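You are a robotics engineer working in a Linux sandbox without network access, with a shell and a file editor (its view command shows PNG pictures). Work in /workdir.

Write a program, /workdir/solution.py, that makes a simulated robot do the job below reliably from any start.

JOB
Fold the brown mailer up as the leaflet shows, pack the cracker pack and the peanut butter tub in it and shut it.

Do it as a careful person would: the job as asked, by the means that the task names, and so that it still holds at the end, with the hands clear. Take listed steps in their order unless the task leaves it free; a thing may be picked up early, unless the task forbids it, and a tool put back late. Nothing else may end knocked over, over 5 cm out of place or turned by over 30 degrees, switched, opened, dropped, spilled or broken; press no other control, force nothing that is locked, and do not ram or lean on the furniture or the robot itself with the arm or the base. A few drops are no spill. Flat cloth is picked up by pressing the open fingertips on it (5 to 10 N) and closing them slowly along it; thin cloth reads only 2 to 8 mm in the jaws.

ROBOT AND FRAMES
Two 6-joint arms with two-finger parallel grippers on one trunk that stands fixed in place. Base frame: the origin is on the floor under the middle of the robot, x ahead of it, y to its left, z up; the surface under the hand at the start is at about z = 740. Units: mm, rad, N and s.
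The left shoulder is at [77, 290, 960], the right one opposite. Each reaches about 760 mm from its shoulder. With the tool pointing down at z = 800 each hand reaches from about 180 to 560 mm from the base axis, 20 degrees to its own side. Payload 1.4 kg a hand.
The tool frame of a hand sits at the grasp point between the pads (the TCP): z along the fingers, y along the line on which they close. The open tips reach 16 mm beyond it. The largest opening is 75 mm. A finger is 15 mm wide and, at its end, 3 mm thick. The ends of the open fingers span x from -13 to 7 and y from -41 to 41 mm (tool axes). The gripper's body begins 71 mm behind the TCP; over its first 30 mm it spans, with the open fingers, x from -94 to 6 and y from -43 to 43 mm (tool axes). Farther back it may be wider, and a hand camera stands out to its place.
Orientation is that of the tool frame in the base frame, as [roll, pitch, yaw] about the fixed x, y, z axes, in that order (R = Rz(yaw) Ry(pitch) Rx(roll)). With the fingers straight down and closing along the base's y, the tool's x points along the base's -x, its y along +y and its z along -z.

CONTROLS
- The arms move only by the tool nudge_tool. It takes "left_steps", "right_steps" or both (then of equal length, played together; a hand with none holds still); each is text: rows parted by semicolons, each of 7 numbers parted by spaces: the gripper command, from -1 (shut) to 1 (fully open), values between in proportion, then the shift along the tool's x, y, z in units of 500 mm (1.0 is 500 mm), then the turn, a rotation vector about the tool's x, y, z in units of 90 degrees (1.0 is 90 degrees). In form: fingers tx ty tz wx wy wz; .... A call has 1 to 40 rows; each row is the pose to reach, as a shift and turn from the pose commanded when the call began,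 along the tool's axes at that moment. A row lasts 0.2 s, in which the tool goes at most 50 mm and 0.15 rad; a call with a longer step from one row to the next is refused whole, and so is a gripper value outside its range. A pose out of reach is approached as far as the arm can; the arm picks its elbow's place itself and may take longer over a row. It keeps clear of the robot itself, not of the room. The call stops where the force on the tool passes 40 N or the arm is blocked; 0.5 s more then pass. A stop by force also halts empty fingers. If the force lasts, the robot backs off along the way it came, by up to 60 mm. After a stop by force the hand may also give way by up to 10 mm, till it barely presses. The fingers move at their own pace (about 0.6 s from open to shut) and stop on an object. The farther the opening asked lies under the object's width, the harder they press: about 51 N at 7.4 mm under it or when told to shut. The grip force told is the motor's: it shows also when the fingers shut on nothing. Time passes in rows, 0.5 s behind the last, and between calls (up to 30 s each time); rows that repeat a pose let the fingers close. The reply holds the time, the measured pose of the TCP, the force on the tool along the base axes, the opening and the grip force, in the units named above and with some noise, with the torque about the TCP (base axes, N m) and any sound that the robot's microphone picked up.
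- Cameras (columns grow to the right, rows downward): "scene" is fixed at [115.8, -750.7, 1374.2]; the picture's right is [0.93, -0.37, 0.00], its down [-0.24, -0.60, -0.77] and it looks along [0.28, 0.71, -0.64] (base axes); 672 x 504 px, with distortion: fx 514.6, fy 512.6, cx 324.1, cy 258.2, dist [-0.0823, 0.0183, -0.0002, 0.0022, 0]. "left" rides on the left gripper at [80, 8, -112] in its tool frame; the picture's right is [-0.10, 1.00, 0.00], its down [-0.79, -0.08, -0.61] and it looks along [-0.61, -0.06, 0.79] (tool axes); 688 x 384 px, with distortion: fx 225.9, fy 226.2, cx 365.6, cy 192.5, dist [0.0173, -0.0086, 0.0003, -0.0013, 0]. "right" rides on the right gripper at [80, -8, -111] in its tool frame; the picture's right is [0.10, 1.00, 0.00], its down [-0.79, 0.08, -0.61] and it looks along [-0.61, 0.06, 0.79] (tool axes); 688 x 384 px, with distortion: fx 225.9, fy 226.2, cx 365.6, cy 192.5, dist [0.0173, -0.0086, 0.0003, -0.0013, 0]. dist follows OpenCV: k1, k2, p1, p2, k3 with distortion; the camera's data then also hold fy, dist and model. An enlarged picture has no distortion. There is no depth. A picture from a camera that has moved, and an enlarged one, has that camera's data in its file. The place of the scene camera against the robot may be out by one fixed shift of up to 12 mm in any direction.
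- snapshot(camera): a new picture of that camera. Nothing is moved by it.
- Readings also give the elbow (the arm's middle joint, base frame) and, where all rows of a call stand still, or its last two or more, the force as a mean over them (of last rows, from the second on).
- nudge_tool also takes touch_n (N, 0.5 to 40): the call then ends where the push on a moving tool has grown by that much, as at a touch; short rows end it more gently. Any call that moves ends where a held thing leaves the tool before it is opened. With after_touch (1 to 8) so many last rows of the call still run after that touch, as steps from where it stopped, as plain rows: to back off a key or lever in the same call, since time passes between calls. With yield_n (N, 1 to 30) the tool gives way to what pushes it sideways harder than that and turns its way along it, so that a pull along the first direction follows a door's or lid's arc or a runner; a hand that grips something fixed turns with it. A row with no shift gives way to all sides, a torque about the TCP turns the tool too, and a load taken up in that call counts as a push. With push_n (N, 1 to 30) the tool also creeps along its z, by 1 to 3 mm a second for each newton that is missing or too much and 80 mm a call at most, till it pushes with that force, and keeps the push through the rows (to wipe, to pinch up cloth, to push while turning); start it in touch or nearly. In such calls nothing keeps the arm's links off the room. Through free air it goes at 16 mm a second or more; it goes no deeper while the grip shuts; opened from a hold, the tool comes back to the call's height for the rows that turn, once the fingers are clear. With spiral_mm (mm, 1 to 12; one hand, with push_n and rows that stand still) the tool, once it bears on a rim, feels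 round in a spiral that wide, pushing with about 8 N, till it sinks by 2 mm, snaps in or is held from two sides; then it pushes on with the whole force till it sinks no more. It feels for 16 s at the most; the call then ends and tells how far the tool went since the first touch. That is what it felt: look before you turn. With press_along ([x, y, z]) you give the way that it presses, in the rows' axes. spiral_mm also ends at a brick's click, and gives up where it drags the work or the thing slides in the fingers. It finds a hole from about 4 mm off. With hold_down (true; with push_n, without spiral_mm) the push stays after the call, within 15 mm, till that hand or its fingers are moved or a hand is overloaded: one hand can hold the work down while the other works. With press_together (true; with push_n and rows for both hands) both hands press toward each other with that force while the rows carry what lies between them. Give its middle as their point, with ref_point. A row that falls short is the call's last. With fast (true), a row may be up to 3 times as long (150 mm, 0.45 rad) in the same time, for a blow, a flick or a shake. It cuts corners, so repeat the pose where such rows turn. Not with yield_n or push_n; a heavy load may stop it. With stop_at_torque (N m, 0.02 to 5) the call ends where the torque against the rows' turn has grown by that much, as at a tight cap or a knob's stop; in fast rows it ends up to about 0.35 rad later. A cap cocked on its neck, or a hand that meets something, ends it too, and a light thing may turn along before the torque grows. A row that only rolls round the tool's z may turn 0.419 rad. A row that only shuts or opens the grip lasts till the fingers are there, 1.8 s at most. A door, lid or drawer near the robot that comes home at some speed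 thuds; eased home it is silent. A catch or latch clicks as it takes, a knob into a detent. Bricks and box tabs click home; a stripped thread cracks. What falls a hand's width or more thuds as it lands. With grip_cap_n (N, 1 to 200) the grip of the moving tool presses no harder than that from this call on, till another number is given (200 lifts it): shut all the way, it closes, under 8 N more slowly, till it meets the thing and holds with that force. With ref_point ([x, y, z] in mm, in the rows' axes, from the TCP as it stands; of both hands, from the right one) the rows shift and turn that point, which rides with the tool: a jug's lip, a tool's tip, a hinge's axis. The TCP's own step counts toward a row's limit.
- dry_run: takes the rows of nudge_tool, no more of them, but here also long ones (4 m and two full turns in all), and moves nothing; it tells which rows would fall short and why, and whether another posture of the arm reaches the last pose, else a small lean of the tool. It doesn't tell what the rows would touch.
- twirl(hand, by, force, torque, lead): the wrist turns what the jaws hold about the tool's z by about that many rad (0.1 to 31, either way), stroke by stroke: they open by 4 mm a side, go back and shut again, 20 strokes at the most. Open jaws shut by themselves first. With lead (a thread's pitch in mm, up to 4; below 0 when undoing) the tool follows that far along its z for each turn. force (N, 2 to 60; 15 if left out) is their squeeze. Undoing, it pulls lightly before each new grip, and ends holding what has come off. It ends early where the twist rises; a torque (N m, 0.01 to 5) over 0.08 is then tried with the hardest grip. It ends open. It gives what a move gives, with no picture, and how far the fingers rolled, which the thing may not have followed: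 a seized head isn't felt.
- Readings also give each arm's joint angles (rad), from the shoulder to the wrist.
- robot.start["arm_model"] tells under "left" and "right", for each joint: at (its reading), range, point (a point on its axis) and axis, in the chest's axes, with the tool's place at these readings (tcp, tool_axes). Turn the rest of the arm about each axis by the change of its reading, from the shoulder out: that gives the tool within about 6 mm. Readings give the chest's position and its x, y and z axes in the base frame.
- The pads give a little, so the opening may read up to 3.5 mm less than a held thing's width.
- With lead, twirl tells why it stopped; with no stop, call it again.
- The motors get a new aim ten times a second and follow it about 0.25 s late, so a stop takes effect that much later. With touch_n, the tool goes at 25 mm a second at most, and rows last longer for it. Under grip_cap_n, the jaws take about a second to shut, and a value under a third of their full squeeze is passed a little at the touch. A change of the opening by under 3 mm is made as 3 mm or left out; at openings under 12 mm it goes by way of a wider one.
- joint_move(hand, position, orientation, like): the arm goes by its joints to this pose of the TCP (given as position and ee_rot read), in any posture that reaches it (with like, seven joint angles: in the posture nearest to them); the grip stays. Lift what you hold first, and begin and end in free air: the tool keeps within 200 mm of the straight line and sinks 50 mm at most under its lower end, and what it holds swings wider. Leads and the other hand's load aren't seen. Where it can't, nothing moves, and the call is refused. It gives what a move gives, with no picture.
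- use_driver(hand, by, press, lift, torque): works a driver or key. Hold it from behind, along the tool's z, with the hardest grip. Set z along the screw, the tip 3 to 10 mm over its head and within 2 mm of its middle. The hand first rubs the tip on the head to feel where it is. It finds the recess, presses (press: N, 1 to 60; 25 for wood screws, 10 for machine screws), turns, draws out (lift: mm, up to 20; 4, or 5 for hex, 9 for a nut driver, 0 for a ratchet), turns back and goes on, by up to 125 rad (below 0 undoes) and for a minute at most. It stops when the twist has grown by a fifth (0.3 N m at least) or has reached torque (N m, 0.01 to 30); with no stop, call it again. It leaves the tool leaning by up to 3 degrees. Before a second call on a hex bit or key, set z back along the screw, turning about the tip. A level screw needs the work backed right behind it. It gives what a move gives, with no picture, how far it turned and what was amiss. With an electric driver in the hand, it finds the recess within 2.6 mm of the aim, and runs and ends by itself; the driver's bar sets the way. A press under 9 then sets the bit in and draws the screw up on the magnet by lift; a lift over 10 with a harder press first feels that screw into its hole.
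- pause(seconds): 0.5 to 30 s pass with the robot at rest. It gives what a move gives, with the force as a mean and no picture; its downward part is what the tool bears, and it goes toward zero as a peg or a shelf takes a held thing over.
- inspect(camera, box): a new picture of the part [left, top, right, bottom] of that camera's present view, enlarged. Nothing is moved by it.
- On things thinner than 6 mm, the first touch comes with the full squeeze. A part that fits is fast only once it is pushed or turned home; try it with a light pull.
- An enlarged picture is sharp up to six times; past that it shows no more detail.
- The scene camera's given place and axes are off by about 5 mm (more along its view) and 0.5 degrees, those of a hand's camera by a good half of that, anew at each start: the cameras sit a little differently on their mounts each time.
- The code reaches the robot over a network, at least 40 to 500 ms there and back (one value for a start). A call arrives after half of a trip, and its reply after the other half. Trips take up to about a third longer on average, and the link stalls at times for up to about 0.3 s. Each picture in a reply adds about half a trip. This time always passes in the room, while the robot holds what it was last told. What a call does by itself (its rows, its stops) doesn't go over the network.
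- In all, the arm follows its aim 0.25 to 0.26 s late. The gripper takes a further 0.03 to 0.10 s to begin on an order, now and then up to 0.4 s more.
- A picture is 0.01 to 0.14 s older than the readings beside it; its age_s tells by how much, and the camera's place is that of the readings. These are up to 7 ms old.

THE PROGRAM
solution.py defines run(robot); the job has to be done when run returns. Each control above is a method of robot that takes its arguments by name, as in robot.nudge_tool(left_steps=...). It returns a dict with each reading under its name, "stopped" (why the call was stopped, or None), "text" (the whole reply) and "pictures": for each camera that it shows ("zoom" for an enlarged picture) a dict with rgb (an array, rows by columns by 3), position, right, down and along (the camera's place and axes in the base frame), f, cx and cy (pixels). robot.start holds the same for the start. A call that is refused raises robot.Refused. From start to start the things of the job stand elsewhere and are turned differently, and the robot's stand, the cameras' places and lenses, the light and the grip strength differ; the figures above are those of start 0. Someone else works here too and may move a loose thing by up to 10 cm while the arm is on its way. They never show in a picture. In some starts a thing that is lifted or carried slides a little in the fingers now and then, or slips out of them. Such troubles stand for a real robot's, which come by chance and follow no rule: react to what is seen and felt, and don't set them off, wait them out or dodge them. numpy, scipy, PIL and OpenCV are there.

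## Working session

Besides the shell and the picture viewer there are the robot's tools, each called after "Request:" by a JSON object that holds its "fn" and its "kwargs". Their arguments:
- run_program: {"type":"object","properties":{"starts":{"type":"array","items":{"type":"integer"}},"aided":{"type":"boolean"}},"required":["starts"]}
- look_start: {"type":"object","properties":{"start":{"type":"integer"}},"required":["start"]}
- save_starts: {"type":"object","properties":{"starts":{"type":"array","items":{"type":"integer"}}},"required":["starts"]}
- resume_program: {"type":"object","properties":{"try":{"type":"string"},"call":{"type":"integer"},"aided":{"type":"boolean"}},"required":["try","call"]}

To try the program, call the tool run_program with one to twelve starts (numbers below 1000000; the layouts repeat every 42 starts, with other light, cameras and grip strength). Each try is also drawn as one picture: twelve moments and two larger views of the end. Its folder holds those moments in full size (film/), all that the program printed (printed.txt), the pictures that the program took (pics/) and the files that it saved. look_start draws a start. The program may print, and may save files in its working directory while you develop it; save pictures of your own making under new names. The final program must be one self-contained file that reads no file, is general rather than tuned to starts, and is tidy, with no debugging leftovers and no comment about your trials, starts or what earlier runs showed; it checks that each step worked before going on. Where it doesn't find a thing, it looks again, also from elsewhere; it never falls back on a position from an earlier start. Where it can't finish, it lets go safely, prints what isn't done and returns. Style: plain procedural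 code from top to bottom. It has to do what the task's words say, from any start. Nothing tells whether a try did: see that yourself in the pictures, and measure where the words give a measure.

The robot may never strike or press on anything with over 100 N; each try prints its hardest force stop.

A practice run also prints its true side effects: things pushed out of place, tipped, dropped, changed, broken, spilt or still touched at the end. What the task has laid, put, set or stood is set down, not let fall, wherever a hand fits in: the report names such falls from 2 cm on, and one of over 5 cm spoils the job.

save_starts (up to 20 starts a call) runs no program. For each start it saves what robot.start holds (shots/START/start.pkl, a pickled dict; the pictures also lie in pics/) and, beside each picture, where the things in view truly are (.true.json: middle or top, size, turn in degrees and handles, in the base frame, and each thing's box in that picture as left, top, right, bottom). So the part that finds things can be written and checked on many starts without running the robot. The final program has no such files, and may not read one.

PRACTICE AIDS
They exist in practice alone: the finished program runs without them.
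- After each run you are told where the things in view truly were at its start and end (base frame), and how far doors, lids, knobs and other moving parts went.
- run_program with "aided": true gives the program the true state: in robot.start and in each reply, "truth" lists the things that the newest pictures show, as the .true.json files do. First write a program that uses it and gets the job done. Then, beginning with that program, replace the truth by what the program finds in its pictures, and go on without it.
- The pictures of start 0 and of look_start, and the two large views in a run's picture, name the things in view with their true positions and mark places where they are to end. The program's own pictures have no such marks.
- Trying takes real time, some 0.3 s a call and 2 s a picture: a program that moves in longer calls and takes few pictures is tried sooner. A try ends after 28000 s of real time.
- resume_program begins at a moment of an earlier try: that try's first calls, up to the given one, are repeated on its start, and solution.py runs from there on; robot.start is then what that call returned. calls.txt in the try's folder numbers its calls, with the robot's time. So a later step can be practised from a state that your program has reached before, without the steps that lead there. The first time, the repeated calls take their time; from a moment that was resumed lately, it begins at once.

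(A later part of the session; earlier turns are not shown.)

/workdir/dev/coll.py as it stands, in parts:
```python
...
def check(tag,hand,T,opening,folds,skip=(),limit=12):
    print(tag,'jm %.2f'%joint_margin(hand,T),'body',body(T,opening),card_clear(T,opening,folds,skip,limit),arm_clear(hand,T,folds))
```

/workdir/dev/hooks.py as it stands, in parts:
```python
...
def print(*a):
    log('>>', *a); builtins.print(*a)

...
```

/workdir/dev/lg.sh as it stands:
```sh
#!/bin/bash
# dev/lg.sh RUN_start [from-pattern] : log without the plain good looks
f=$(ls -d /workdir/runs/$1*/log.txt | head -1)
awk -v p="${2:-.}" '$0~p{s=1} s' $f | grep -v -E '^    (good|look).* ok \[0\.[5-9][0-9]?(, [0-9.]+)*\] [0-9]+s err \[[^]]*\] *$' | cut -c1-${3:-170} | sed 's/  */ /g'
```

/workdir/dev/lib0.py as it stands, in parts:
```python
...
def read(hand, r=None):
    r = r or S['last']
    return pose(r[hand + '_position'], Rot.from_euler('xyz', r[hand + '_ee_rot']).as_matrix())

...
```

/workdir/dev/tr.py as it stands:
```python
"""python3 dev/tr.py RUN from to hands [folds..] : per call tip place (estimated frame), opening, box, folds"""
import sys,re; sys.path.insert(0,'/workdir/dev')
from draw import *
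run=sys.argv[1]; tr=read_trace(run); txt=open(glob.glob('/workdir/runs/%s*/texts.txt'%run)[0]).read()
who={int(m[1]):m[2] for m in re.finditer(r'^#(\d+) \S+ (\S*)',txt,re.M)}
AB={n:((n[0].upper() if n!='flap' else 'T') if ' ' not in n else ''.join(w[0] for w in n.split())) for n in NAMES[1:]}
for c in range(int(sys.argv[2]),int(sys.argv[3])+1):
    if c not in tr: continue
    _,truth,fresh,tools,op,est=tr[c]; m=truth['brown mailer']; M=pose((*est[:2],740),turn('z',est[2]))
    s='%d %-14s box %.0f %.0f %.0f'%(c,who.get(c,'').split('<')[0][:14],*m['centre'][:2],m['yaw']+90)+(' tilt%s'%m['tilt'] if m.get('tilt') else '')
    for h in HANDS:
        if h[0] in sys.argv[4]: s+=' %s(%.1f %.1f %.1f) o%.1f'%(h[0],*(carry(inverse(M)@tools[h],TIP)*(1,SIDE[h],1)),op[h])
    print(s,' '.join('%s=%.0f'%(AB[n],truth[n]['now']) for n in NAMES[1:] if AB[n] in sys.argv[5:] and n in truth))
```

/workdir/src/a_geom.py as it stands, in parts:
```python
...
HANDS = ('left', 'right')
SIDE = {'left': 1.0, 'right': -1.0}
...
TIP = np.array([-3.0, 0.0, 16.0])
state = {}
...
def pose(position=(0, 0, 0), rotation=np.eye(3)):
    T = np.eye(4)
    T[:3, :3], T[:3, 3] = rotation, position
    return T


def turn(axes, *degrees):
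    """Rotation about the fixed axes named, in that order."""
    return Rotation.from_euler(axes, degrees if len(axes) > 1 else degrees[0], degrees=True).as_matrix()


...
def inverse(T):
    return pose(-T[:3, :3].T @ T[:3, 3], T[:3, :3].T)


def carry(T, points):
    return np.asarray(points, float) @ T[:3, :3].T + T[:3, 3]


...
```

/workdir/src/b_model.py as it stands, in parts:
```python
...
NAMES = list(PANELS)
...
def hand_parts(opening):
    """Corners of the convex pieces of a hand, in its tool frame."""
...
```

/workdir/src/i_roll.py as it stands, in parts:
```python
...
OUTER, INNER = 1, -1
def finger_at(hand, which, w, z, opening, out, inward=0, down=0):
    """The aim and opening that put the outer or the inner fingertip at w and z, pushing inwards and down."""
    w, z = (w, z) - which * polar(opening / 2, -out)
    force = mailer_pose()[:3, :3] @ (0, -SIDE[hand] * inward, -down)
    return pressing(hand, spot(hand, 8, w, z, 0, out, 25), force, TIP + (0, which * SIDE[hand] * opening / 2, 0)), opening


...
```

```bash
cd /workdir; dev/lg.sh 082_start8 '^== leave_side' 140 | grep -v 'lt=8' | cut -c1-140 | head -70
```

```text
 look c278 lr ok [0.71] 1s err [-11.4 10.5 1.6] L=8(-2)!! ri=100(96)
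 LIMIT 296 right [-0.31, 0.6, 2.3, -0.59, 1.68, -2.11] pick_up 1379
 good c297 cracke pick_up<pack_good [-0.7 14.6 1.6] true [ 516. -529. 749. -79.]
 LIMIT 298 right [-0.35, 0.71, 2.24, -0.65, 1.64, -2.17] pick_up 1386
 LIMIT 299 right [-0.34, 0.71, 2.22, -0.63, 1.64, -2.04] settle 586
 LIMIT 300 right [-0.34, 0.71, 2.23, -0.63, 1.64, -2.04] settle 586
 LIMIT 301 right [-0.34, 0.72, 2.23, -0.64, 1.64, -2.04] settle 586
 STOP 302 pick_up<pack_good in row 3 (right hand): the force on the tool passed its limit at 40 N (t
 LIMIT 303 right [-0.34, 0.74, 2.23, -0.66, 1.64, -2.04] pick_up 1388
 LIMIT 304 right [-0.34, 0.75, 2.22, -0.67, 1.64, -2.04] set_grip 575
 LIMIT 305 right [-0.35, 0.78, 2.23, -0.7, 1.64, -2.17] pick_up 1390
 LIMIT 306 right [-0.35, 0.78, 2.23, -0.7, 1.64, -2.05] set_grip 575
 STOP 307 lift_off<pick_up in row 9 (right hand): the force on the tool passed its limit at 40 N (t
 LIMIT 308 right [-0.34, 1.33, 2.11, -2.02, 1.67, -2.12] lift_off 840
 LIMIT 309 right [-0.3, 0.61, 2.28, -0.58, 1.67, -2.14] pick_up 1379
 good c311 cracke pick_up<pack_good [ 0.5 16.7 1.2] true [ 532. -527. 749. -80.]
 LIMIT 312 right [-0.28, 0.64, 2.2, -0.53, 1.67, -2.09] pick_up 1379
 good c313 cracke pick_up<pack_good [ 0.1 16.7 1.7] true [ 532. -527. 749. -80.]
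 LIMIT 314 right [-0.33, 0.74, 2.17, -0.6, 1.64, -2.13] pick_up 1386
 LIMIT 315 right [-0.33, 0.74, 2.16, -0.59, 1.64, -2.05] settle 586
 LIMIT 316 right [-0.32, 0.74, 2.16, -0.6, 1.64, -2.04] settle 586
 LIMIT 317 right [-0.32, 0.77, 2.16, -0.62, 1.64, -2.04] pick_up 1388
 STOP 318 set_grip<pick_up in row 1 (right hand): the force on the tool passed its limit at 40 N (t
 LIMIT 319 right [-0.32, 0.85, 2.14, -0.68, 1.64, -2.04] set_grip 575
 LIMIT 320 right [-0.33, 0.8, 2.16, -0.65, 1.64, -2.13] pick_up 1390
 pick_up cracker pack c320 box [412 -8 4] 
 good c323 cracke spot_in_tray<pack_good NONE true [ 540. -526. 749. -79.]
 good c326 cracke find_good<pack_good [ 0.2 15.7 0.3] true [ 540. -526. 749. -79.]
 LIMIT 328 right [-0.28, 0.65, 2.17, -0.52, 1.67, -2.09] pick_up 1379
 good c330 cracke pick_up<pack_good [-0.9 14.9 1.6] true [ 540. -526. 749. -79.]
 LIMIT 331 right [-0.33, 0.75, 2.14, -0.59, 1.64, -2.15] pick_up 1386
 LIMIT 332 right [-0.32, 0.75, 2.13, -0.57, 1.64, -2.04] settle 586
 LIMIT 333 right [-0.32, 0.75, 2.13, -0.58, 1.64, -2.04] settle 586
 LIMIT 334 right [-0.32, 0.78, 2.13, -0.6, 1.64, -2.04] pick_up 1388
 STOP 335 set_grip<pick_up in row 1 (right hand): the force on the tool passed its limit at 40 N (t
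 LIMIT 336 right [-0.32, 0.86, 2.11, -0.66, 1.64, -2.04] set_grip 575
 LIMIT 337 right [-0.33, 0.81, 2.13, -0.63, 1.64, -2.15] pick_up 1390
 LIMIT 338 right [-0.33, 0.81, 2.13, -0.63, 1.64, -2.05] set_grip 575
 STOP 339 lift_off<pick_up in row 9 (right hand): the force on the tool passed its limit at 40 N (t
 LIMIT 340 right [-0.32, 1.33, 2.04, -1.95, 1.64, -2.11] lift_off 840
 LIMIT 341 right [-0.28, 0.65, 2.18, -0.52, 1.67, -2.12] pick_up 1379
 good c343 cracke pick_up<pack_good [-0.1 16.9 1.6] true [ 551. -524. 749. -78.]
 LIMIT 344 right [-0.31, 0.77, 2.1, -0.56, 1.63, -2.15] pick_up 1386
 LIMIT 345 right [-0.31, 0.77, 2.08, -0.54, 1.64, -2.05] settle 586
 LIMIT 346 right [-0.31, 0.77, 2.08, -0.55, 1.64, -2.05] settle 586
 LIMIT 347 right [-0.31, 0.77, 2.09, -0.55, 1.64, -2.05] settle 586
 LIMIT 348 right [-0.31, 0.79, 2.09, -0.57, 1.64, -2.05] pick_up 1388
 STOP 349 set_grip<pick_up in row 1 (right hand): the force on the tool passed its limit at 40 N (t
 LIMIT 350 right [-0.31, 0.87, 2.07, -0.64, 1.64, -2.05] set_grip 575
 LIMIT 351 right [-0.31, 0.82, 2.09, -0.61, 1.63, -2.15] pick_up 1390
 LIMIT 352 right [-0.31, 0.82, 2.09, -0.61, 1.63, -2.05] set_grip 575
 STOP 353 lift_off<pick_up in row 9 (right hand): the force on the tool passed its limit at 40 N (t
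 LIMIT 354 right [-0.3, 1.33, 2.0, -1.91, 1.65, -2.11] lift_off 840
 LIMIT 355 right [-0.27, 0.67, 2.13, -0.5, 1.67, -2.12] pick_up 1379
 good c357 cracke pick_up<pack_good [-0.6 17.9 3. ] true [ 563. -523. 749. -77.]
 pick_up cracker pack c364 box [412 -8 4] 
 good c367 cracke lay_in_tray<pack_good [-7.6 2.6 1. ] true [378. -35. 839. 93.]
 put_down cracker pack -> True c371 box [412 -8 4] 
 lay_in_tray cracker pack -> True c372 box [412 -8 4] 
 good c374 cracke spot_in_tray<pack_good [-8.7 10.4 1.1] true [421. -29. 752. 93.]
 good c379 peanut pick_up<pack_good [-13.7 11.9 0. ] true [432. 355. 752. -50.]
 pick_up peanut butter tub c384 box [412 -8 4] 
 good c387 peanut lay_in_tray<pack_good [-7.5 10.7 0. ] true [371. 43. 844. -44.]
 put_down peanut butter tub -> True c391 box [412 -8 4] 
 lay_in_tray peanut butter tub -> True c392 box [412 -8 4] 
 good c394 peanut spot_in_tray<pack_good [-9.1 10.8 0. ] true [410. 52. 755. -45.]
 pinch -> True c402 box [414 -8 5] rw=2
 pinch -> True c420 box [419 -7 4] T=12
 LIMIT 430 right [-0.08, 0.93, 1.02, 1.61, 0.42, -1.98] sweep_wings 1567
 sweep_wings c434 box [423 -18 2] T=66 lw=76 rw=92
```

```bash
cd /workdir; dev/lg.sh 082_start8 '^== bend_wings' 190 | sed -E 's/ (lt|li|rt|ri)=[0-9]+\([0-9]+\)(!!)?//g' | head -30; python3 dev/tr.py 082_start8 440 462 r L T lw rw | cut -c1-110; for s in 1 3 5 7 11 12 18; do echo "S$s $(dev/lg.sh 082_start$s '^== pack_good p' 200 | grep -E 'LIMIT|^== (pack|shut)|sweep_wings c|squeeze_corner c|tuck_flap c' | sed -E 's/ (lt|li|rt|ri|F|B|lo|ro|lfe|rfe|lbe|rbe)=[0-9]+//g; s/LIMIT [0-9]+ ([a-z]+) \[[^]]*\] /LIM \1 /; s/ c[0-9]+ box//; s/== //; s/pack_good peanut butter tub t=[0-9]+//' | tr '\n' ';')"; done
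```

```text
== bend_wings t=873 c413 box [418 -7 4] F=90 B=89 lfe=90 lbe=90 lo=90 lt=82 li=97 lw=62 rfe=90 rbe=90 ro=90 rt=91 ri=89 rw=62
 pinch -> True c420 box [419 -7 4] T=12
 look c429 lr ok [0.82] 2s err [-10. 10.4 0.7] L=-1(-5) T=69(70)
== bend_flap t=913 c429 box [418 -8 4] F=90 B=91 L=-5 T=70 lfe=90 lbe=90 lo=90 lt=82 li=97 lw=62 rfe=90 rbe=90 ro=90 rt=91 ri=89 rw=62
 LIMIT 430 right [-0.08, 0.93, 1.02, 1.61, 0.42, -1.98] sweep_wings 1567
 sweep_wings c434 box [423 -18 2] T=66 lw=76 rw=92
 look c437 lr ok [0.83] 1s err [-11.7 11. 1.7] L=-3(-6) lw=75(76) rw=93(92)
 LIMIT 438 right [-0.08, 0.92, 1.04, 1.59, 0.42, -1.92] sweep_wings 1567
 sweep_wings c443 box [425 -24 3] L=-7 T=63 lw=87
 look c446 lr ok [0.82] 1s err [-11.1 11.1 0.5] L=-5(-7) lw=88(87) rw=93(92)
== tuck_wings t=951 c446 box [425 -24 3] F=90 B=91 L=-7 T=63 lfe=90 lbe=90 lo=90 lt=82 li=97 lw=87 rfe=90 rbe=90 ro=90 rt=90 ri=89 rw=92
 LIMIT 448 right [0.41, 1.0, 0.38, 1.55, 0.95, -1.14] squeeze_corner 1606
 LIMIT 452 right [0.4, 1.17, 0.39, 1.7, 0.87, -1.15] squeeze_corner 1608
 squeeze_corner c452 box [425 -23 3] tilt 3 L=-9 T=140
 look c454 l ok [0.81] 1s err [-7.3 9.5 1.4] L=-12(-11) T=84(142)!!
 LIMIT 455 right [0.4, 1.15, 0.38, 1.55, 0.86, -1.14] lift_off 840
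 look c458 lr BAD [0.16, 0.14, 0.12] 4s err [102.7 189.5 -5.6] L=-12(-10) T=84(172)!!
 look c461 lr BAD [0.05, 0.18, 0.19] 4s err [ 80.7 245.5 65.4] L=-12(-5)!! T=84(172)!!
 look c464 lr BAD [0.07, 0.15, 0.11] 5s err [ 20.7 175.5 72.4] L=-12(-16) T=84(172)!!
>> Not done: the mailer can no longer be made out
440 settle         box 423 -18 2 r(64.2 114.4 141.0) o43.6 L=-6 T=66 lw=76 rw=92
441 settle         box 423 -18 2 r(63.7 114.6 142.7) o43.6 L=-6 T=66 lw=76 rw=92
442 sweep_wings    box 420 -26 4 r(66.3 65.3 146.1) o20.5 L=-7 T=63 lw=156 rw=155
443 sweep_wings    box 425 -24 3 r(62.9 157.3 164.2) o39.7 L=-7 T=63 lw=87 rw=92
444 stand_back     box 425 -24 3 r(-100.2 166.3 201.1) o0.0 L=-7 T=63 lw=87 rw=92
445 take_view      box 425 -24 3 r(-100.2 166.3 201.1) o0.0 L=-7 T=63 lw=87 rw=92
446 take_view      box 425 -24 3 r(-100.2 166.3 201.1) o0.0 L=-7 T=63 lw=87 rw=92
447 squeeze_corner box 425 -24 3 r(77.1 47.6 255.7) o61.7 L=-7 T=63 lw=87 rw=92
448 squeeze_corner box 425 -24 3 r(82.5 20.6 226.4) o61.7 L=-7 T=64 lw=87 rw=92
449 settle         box 425 -24 3 r(81.9 21.5 219.5) o61.7 L=-3 T=67 lw=87 rw=92
450 settle         box 425 -24 3 r(79.8 22.5 221.1) o61.7 L=-4 T=67 lw=87 rw=92
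451 settle         box 425 -24 3 r(78.7 22.6 224.4) o61.7 L=-5 T=67 lw=87 rw=92
452 squeeze_corner box 425 -23 3 tilt3 r(70.3 13.8 152.4) o42.4 L=-9 T=140 lw=87 rw=92
453 stand_back     box 426 -23 3 tilt2 r(71.8 13.8 150.8) o41.9 L=-11 T=142 lw=87 rw=92
454 take_view      box 426 -23 3 tilt2 r(71.8 13.8 150.8) o41.9 L=-11 T=142 lw=87 rw=92
455 lift_off       box 456 -33 3 tilt11 r(66.4 16.6 221.1) o42.4 L=-13 T=140 lw=87 rw=92
456 stand_back     box 316 -203 10 tilt22 r(-101.4 163.8 198.7) o8.6 L=-10 T=172 lw=87 rw=92
457 take_view      box 316 -203 10 tilt22 r(-101.4 163.8 198.7) o8.6 L=-10 T=172 lw=87 rw=92
458 take_view      box 316 -203 10 tilt22 r(-101.4 163.8 198.7) o8.6 L=-10 T=172 lw=87 rw=92
459 stand_back     box 338 -259 -61 tilt26 r(-22.4 274.0 192.3) o8.6 L=-5 T=172 lw=86 rw=92
460 take_view      box 338 -259 -61 tilt26 r(-22.4 274.0 192.3) o8.6 L=-5 T=172 lw=86 rw=92
461 take_view      box 338 -259 -61 tilt26 r(-22.4 274.0 192.3) o8.6 L=-5 T=172 lw=86 rw=92
462 stand_back     box 398 -189 -68 tilt26 r(7.4 181.8 288.3) o8.6 L=-16 T=172 lw=86 rw=92
S1  [388 9 1]; sweep_wings [391 13 3] T=62 lw=97 rw=84; sweep_wings [392 21 3] T=59 rw=90; squeeze_corner [392 21 3] L=12 T=114; tuck_flap [393 23 1] L=67 T=103;shut_lid t=1091 [392 22 1] L=91 T=89 lw=96 rw=90;
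S3  [393 -2 0]; sweep_wings [395 -11 -2] T=63 lw=81 rw=90; sweep_wings [396 -15 -2] L=-2 lw=90; squeeze_corner [396 -15 -2] L=14 T=121; tuck_flap [396 -14 -2] L=64 T=104;shut_lid t=851 [394 -16 -2] L=91 T=89 lw=90 rw=90;
S5  [416 2 7] rw=4; LIM right sweep_wings 1567; sweep_wings [425 -10 4] T=58 lw=80 rw=97; sweep_wings [427 -18 4] L=-4 lw=88; LIM right squeeze_corner 1606; LIM right settle 586; LIM right squeeze_corner 1608; squeeze_corner [431 -13 5] tilt 1 L=12 T=115; tuck_flap [436 -12 6] L=63 T=103;shut_lid t=889 [435 -13 6] L=91 T=89 lw=89 rw=97;
S7  [408 2 6] rw=14; sweep_wings [414 14 5] T=54 lw=96 rw=79; sweep_wings [416 24 5] rw=86; LIM right squeeze_corner 1606; LIM right settle 586; LIM right settle 586; LIM right settle 586; LIM right squeeze_corner 1608; squeeze_corner [415 24 5] L=14 T=121 lw=93; tuck_flap [416 25 5] L=65 T=104 rw=89;shut_lid t=915 [414 23 4] L=91 T=89 lw=93 rw=89;
S11  [410 -8 7] rw=10; LIM right sweep_wings 1567; sweep_wings [413 1 7] T=56 lw=97 rw=82; LIM right sweep_wings 1567; sweep_wings [413 8 6] rw=90; LIM right squeeze_corner 1606; LIM right settle 586; LIM right squeeze_corner 1608; squeeze_corner [413 10 7] L=12 T=115; tuck_flap [413 12 6] L=66 T=103;shut_lid t=886 [411 11 5] L=91 T=89 lw=96 rw=90;
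S12  [409 -8 8] rw=19; LIM right pinch 1511; LIM right sweep_wings 1567; sweep_wings [421 -18 7] T=60 lw=79 rw=91; LIM right sweep_wings 1567; sweep_wings [424 -25 6] L=-0 T=58 lw=89; LIM right squeeze_corner 1606; LIM right settle 586; LIM right settle 586; LIM right squeeze_corner 1608; squeeze_corner [423 -25 6] L=13 T=129; tuck_flap [423 -24 6] L=63 T=104;shut_lid t=804 [420 -26 6] L=91 T=89 lw=89 rw=91;
S18  [412 -5 9] rw=24; LIM right pinch 1511; LIM right pinch 1511; LIM right sweep_wings 1567; LIM right sweep_wings 1574; sweep_wings [419 1 11] T=54 lw=91 rw=84; LIM right squeeze_corner 1606; LIM right squeeze_corner 1608; squeeze_corner [418 1 11] L=16 T=125; tuck_flap [417 1 10] L=63 T=104 rw=89;shut_lid t=881 [413 -2 10] L=91 T=89 lw=91 rw=89;
```

```bash
cd /workdir; python3 dev/tr.py 082_start11 193 198 r ro; for c in 194 195; do grep -A16 "^#$c " runs/082_start11/texts.txt | grep -E 'right_wrist_force|stopped|row' | cut -c1-300; done; python3 dev/tr.py 082_start4 127 131 r; grep -A16 "^#130 " runs/082_start4/texts.txt | grep -E 'right_wrist_force|stopped|row' | cut -c1-300; python3 - <<'E'
import re,glob,numpy as np,collections
F=collections.defaultdict(list)
for d in glob.glob('/workdir/runs/082_*'):
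    for blk in open(d+'/texts.txt').read().split('\n#'):
        m=re.match(r'#?(\d+) (\S+) (\S*)',blk)
        for h in ('left','right'):
            f=re.search(h+r'_wrist_force: \[([^]]*)\]',blk)
            if f: F[m[3]].append(np.linalg.norm(eval(f[1])))
print([(k,round(np.percentile(v,90)),round(max(v))) for k,v in F.items() if max(v)>27])
E
```

```text
193 raise_side     box 395 -5 1 tilt3 r(-29.9 153.9 130.4) o0.0 ro=0
194 raise_side     box 395 -5 1 tilt3 r(9.7 248.0 48.5) o75.0 ro=0
195 raise_side     box 402 -6 2 tilt3 r(9.4 219.7 30.1) o74.9 ro=0
196 raise_side     box 398 -6 2 tilt3 r(9.4 219.7 30.1) o75.0 ro=0
197 raise_side     box 398 -6 2 r(9.6 212.2 36.6) o75.0 ro=5
198 raise_side     box 397 -5 2 r(11.1 67.2 114.3) o75.0 ro=90
right_wrist_force: [0.1, -2.1, 2.2]
right_wrist_force: [-0.4, 0.9, -0.2]
127 settle         box 380 17 -1 r(-99.4 49.3 11.4) o74.6 
128 settle         box 380 17 -1 r(-99.6 49.8 10.1) o74.6 
129 prise          box 380 17 -1 r(-103.4 51.9 1.0) o74.6 
130 prise          box 379 17 -1 r(-100.7 51.5 4.1) o68.0 
131 prise          box 379 17 -1 r(-100.4 51.6 3.9) o68.0 
right_wrist_force: [1.1, 1.3, -0.2]
[('push_over<fold_front_wall', 25, 27)]
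```

```bash
cd /workdir; cat >> dev/rolls.py <<'E'
        if len(sys.argv)>2:
            out=[]
            for k in (b-1,b,r):
                _,truth,fresh,tools,op,est=tr[k]; M=pose((*est[:2],740),turn('z',est[2])); 
                out.append(np.round(carry(inverse(M)@tools[h],TIP+(0,SIDE[h]*op[h]/2,0))*(1,SIDE[h],1),1).tolist())
            print('      outer finger',out)
E
python3 dev/rolls.py 082 x | awk '/outer finger/{print p, $0; next}{p=$1" "$2" "$13" "$14}' | sed 's/  */ /g'; python3 dev/tr.py 082_start18 207 241 r rt ri | cut -c1-100 | awk 'NR<12 || NR>13 && NR<20 || NR>28'
```

```text
1 r top 90/70/21 outer finger [[15.1, 100.1, 94.9], [7.9, 84.4, 73.9], [7.8, 106.3, 20.3]]
1 l top 88/99/22 outer finger [[13.5, 101.0, 94.5], [-7.4, 81.2, 61.4], [10.8, 110.6, 19.1]]
10 r top 90/71/15 outer finger [[13.3, 100.9, 94.3], [5.4, 85.6, 76.5], [12.0, 112.7, 18.8]]
11 r top 90/99/15 outer finger [[14.4, 102.6, 94.8], [-5.6, 80.4, 65.7], [7.4, 113.8, 17.9]]
11 l top 90/98/19 outer finger [[13.5, 96.8, 96.1], [-8.3, 79.1, 63.0], [7.2, 115.1, 19.7]]
12 r top 90/100/14 outer finger [[15.5, 100.7, 93.8], [-2.2, 79.9, 66.9], [29.7, 109.1, 34.1]]
12 l top 89/99/14 outer finger [[13.5, 100.2, 95.0], [-1.0, 82.2, 65.8], [7.1, 107.2, 19.5]]
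18 r top 90/99/13 outer finger [[14.4, 100.4, 94.6], [-3.6, 79.6, 67.7], [25.4, 109.6, 31.7]]
18 l top 89/98/14 outer finger [[14.4, 98.6, 94.0], [-3.8, 81.2, 63.5], [7.2, 108.8, 20.4]]
2 r top 90/71/28 outer finger [[13.5, 101.8, 94.9], [0.0, 82.9, 72.7], [14.2, 114.1, 23.8]]
3 r top 90/99/15 outer finger [[14.0, 102.5, 94.1], [-6.0, 79.0, 66.1], [8.5, 112.6, 20.1]]
3 l top 89/98/20 outer finger [[14.3, 102.0, 93.5], [-10.6, 81.1, 60.5], [7.0, 110.1, 19.3]]
5 r top 90/99/20 outer finger [[14.1, 101.7, 94.9], [-8.0, 77.5, 64.1], [9.7, 114.2, 20.6]]
5 l top 90/99/14 outer finger [[14.0, 101.2, 93.8], [-1.2, 82.7, 65.8], [12.7, 107.2, 21.3]]
7 r top 90/99/14 outer finger [[13.8, 100.3, 94.2], [-4.2, 80.4, 64.5], [11.3, 112.5, 23.3]]
7 l top 90/99/16 outer finger [[14.2, 101.5, 94.0], [-4.3, 80.1, 65.2], [10.0, 108.5, 20.0]]
8 r top 90/99/11 outer finger [[13.4, 100.3, 95.1], [-1.3, 82.6, 66.9], [23.8, 111.0, 30.5]]
8 l top 88/98/11 outer finger [[14.5, 98.8, 93.4], [-0.5, 82.8, 65.5], [9.0, 106.9, 21.7]]
207 set_grip       box 408 0 8 tilt1 r(26.1 101.5 32.9) o16.0 rt=70 ri=103
208 set_grip       box 407 2 7 tilt1 r(24.1 102.6 32.9) o11.0 rt=71 ri=109
209 set_grip       box 408 1 7 r(22.1 103.4 32.3) o14.0 rt=69 ri=110
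210 set_grip       box 408 1 7 r(22.4 103.2 32.4) o12.1 rt=72 ri=108
211 set_grip       box 408 1 8 r(22.1 103.8 32.2) o13.1 rt=69 ri=110
212 set_grip       box 408 1 8 r(21.8 103.8 32.2) o11.9 rt=72 ri=108
213 set_grip       box 410 0 8 r(20.4 105.5 31.9) o14.6 rt=69 ri=110
214 set_grip       box 409 0 8 r(19.7 105.3 31.6) o11.9 rt=70 ri=110
215 set_grip       box 410 0 8 r(20.0 105.7 31.5) o14.4 rt=69 ri=109
216 set_grip       box 409 0 8 r(19.3 105.1 31.9) o11.7 rt=69 ri=111
217 set_grip       box 409 1 8 r(18.7 105.2 32.0) o14.4 rt=70 ri=108
220 seat_tabs      box 409 1 8 r(13.9 105.9 28.7) o11.0 rt=70 ri=110
221 let_go         box 409 1 8 r(17.8 104.5 31.6) o10.6 rt=70 ri=110
222 let_go         box 409 1 8 r(15.6 105.9 31.0) o15.8 rt=69 ri=109
223 seat_tabs      box 409 1 8 r(10.2 105.6 21.1) o15.7 rt=69 ri=109
224 seat_tabs      box 409 1 8 r(10.0 106.0 20.9) o15.7 rt=69 ri=109
225 set_grip       box 409 1 8 r(10.0 106.0 20.8) o15.7 rt=69 ri=109
235 set_grip       box 407 1 6 r(7.7 105.2 20.6) o14.2 rt=76 ri=103
236 set_grip       box 407 2 6 r(7.8 105.5 20.6) o10.6 rt=77 ri=104
237 seat_tabs      box 407 1 6 r(4.6 105.7 18.7) o10.4 rt=78 ri=103
238 seat_tabs      box 407 1 6 r(2.7 105.4 16.2) o10.4 rt=80 ri=100
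239 let_go         box 407 1 6 r(6.3 104.5 18.7) o10.1 rt=80 ri=100
240 let_go         box 407 1 6 r(6.2 104.4 18.6) o40.1 rt=80 ri=100
241 leave_side_wal box 407 1 6 r(-34.1 106.8 96.1) o40.1 rt=80 ri=100
```

```bash
cd /workdir; python3 dev/tr.py 082_start18 196 206 lr ro rt ri rw L B| cut -c1-150; cat > /tmp/t2.py <<'E'
exec(open('/workdir/dev/coll.py').read())
state['x'][66:]=(380,0,0)
F={'front':90,'back':87,'lid':-1}
for h in HANDS: F.update({h+' front ear':90,h+' back ear':90})
state['folds']=F
skip=[n for n in NAMES if 'outer' in n or 'top' in n or 'inner' in n]
for w,z,o,out in ((110,110,70,35),(75,108,75,35),(54,94,75,30),(46,76,75,25),(47,55,70,15),(55,37,60,5),(66,24,48,0),(75,17,38,0),(92,17,19,0)):
    T,_=finger_at('right',INNER,w,z,o,out); check((w,z),'right',T,o,F,skip,20)
for p in hand_parts(40): print(p.min(0).round(),p.max(0).round())
E
python3 /tmp/t2.py; python3 dev/draw.py 082_start18 205 rfq 0.8
```

```text
196 raise_side     box 388 -1 -1 tilt3 l(22.5 110.2 32.1) o2.0 r(-30.6 154.7 130.1) o0.0 B=88 L=-0 ro=0 rt=0 ri=-0 rw=0
197 raise_side     box 388 -1 -1 tilt3 l(22.6 110.1 32.1) o2.0 r(9.1 247.6 46.1) o75.1 B=88 L=-0 ro=0 rt=0 ri=-0 rw=0
198 raise_side     box 388 -1 -1 tilt3 l(22.7 110.2 32.0) o2.0 r(9.4 208.0 28.9) o75.1 B=88 L=-0 ro=0 rt=0 ri=-0 rw=0
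199 raise_side     box 388 -1 -1 l(21.9 107.3 32.2) o2.0 r(7.7 207.1 39.0) o75.1 B=88 L=-0 ro=8 rt=4 ri=3 rw=0
200 raise_side     box 387 0 -1 l(22.0 107.3 32.2) o2.0 r(11.6 66.0 114.5) o75.1 B=88 L=-0 ro=90 rt=10 ri=7 rw=0
201 break_top_crea box 387 0 -1 l(22.0 107.3 32.1) o2.0 r(13.7 65.6 108.7) o75.1 B=88 L=-0 ro=90 rt=12 ri=9 rw=0
202 break_top_crea box 380 5 -5 l(22.1 107.4 32.2) o2.0 r(-4.0 45.1 82.1) o74.7 B=88 L=-1 ro=90 rt=99 ri=13 rw=0
203 break_top_crea box 381 4 -5 l(22.2 107.5 32.1) o2.0 r(6.6 147.6 175.7) o75.1 B=88 L=-1 ro=90 rt=53 ri=2 rw=-1
204 roll_inner_wal box 381 4 -5 l(22.2 107.6 32.1) o2.0 r(7.7 206.1 90.1) o40.0 B=88 L=-1 ro=50 rt=53 ri=2 rw=-1
205 roll_inner_wal box 408 0 8 tilt1 l(24.2 113.9 32.2) o2.2 r(25.7 99.4 31.9) o20.3 B=88 L=-1 ro=90 rt=78 ri=90 rw=-1
206 seat_tabs      box 408 0 8 l(24.2 113.9 32.2) o2.2 r(26.5 100.6 32.2) o20.3 B=88 L=-1 ro=90 rt=78 ri=91 rw=-1
(110, 110) jm 0.66 body 241 {} {}
(75, 108) jm 0.68 body 241 {'right front ear': 20} {}
(54, 94) jm 0.73 body 237 {'lid': 17, 'flap': 18, 'right front ear': 10, 'right back ear': 9, 'right wing': 16} {}
(46, 76) jm 0.77 body 234 {'lid': 16, 'right front ear': 7, 'right back ear': 6, 'right wing': 14} {}
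(47, 55) jm 0.85 body 230 {'lid': 15, 'right front ear': 7, 'right back ear': 7, 'right wing': 14} {'motor:flap': 19}
(55, 37) jm 0.95 body 226 {'lid': 14, 'right front ear': 8, 'right back ear': 7, 'right wing': 14} {'motor:flap': 17}
(66, 24) jm 0.99 body 226 {'floor': 14, 'lid': 13, 'right front ear': 7, 'right back ear': 7, 'right wing': 13} {'motor:lid': 23, 'motor:flap': 17}
(75, 17) jm 0.97 body 226 {'floor': 9, 'lid': 13, 'right front ear': 6, 'right back ear': 6, 'right wing': 13} {'motor:lid': 18, 'motor:flap': 17}
(92, 17) jm 0.95 body 226 {'floor': 9, 'lid': 13, 'right front ear': 4, 'right back ear': 4, 'right wing': 13} {'motor:lid': 18, 'motor:flap': 16}
[ -94.  -46. -101.] [  7.  46. -72.]
[ -80.  -35. -260.] [  -8.   35. -101.]
[ -10.  -25. -135.] [ 105.   25. -100.]
[-22.  20. -17.] [ 6. 27. 16.]
[-62.  20. -52.] [  7.  41. -17.]
[-94.  20. -73.] [  7.  43. -52.]
[-22. -27. -17.] [  6. -20.  16.]
[-62. -41. -52.] [  7. -20. -17.]
[-94. -43. -73.] [  7. -20. -52.]
```

View /tmp/a.png

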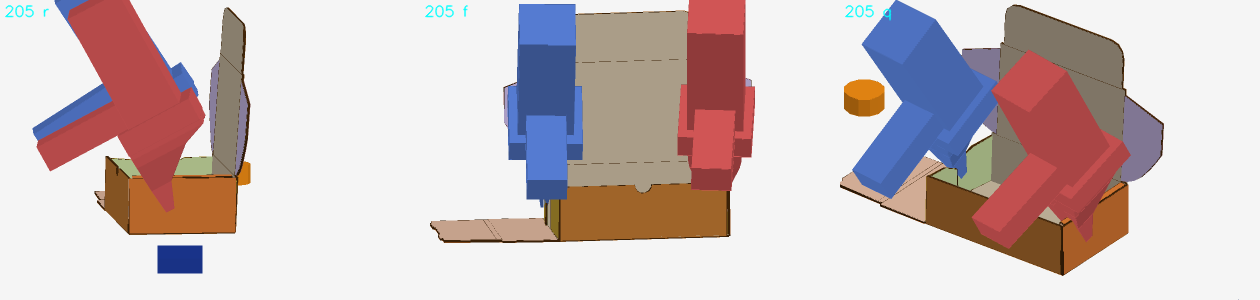

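```bash
cd /workdir; wc -l src/*.py; cat dev/build.sh; cat dev/ed.py
```

```text
   60 src/a_geom.py
  141 src/b_model.py
  164 src/c_vision.py
  221 src/d_arm.py
  182 src/e_look.py
   98 src/f_hands.py
   70 src/g_survey.py
  235 src/h_walls.py
  117 src/i_roll.py
  190 src/j_goods.py
  152 src/k_lid.py
   46 src/z_run.py
 1676 total
#!/bin/bash
# dev/build.sh [until] [extra python]
cd /workdir; cat src/*.py dev/hooks.py > solution.py
[ -n "$1" ] && echo "RUN['until'] = '$1'" >> solution.py
[ -n "$2" ] && echo "$2" >> solution.py
python3 -c "exec(compile(open('solution.py').read(),'solution.py','exec'),{})" && python3 -m pyflakes solution.py 2>/dev/null | head
def _p(f): return '/workdir/'+f if '/' in f else '/workdir/src/'+f+'.py'
def sub(f,a,b,n=1):
    f=_p(f); s=open(f).read(); assert a in s,(f,a); open(f,'w').write(s.replace(a,b) if n==0 else s.replace(a,b,n))
def cut(f,start,end,new):
    f=_p(f); s=open(f).read(); i=s.index(start); j=s.index(end,i) if end else len(s); open(f,'w').write(s[:i]+new+s[j:])
```

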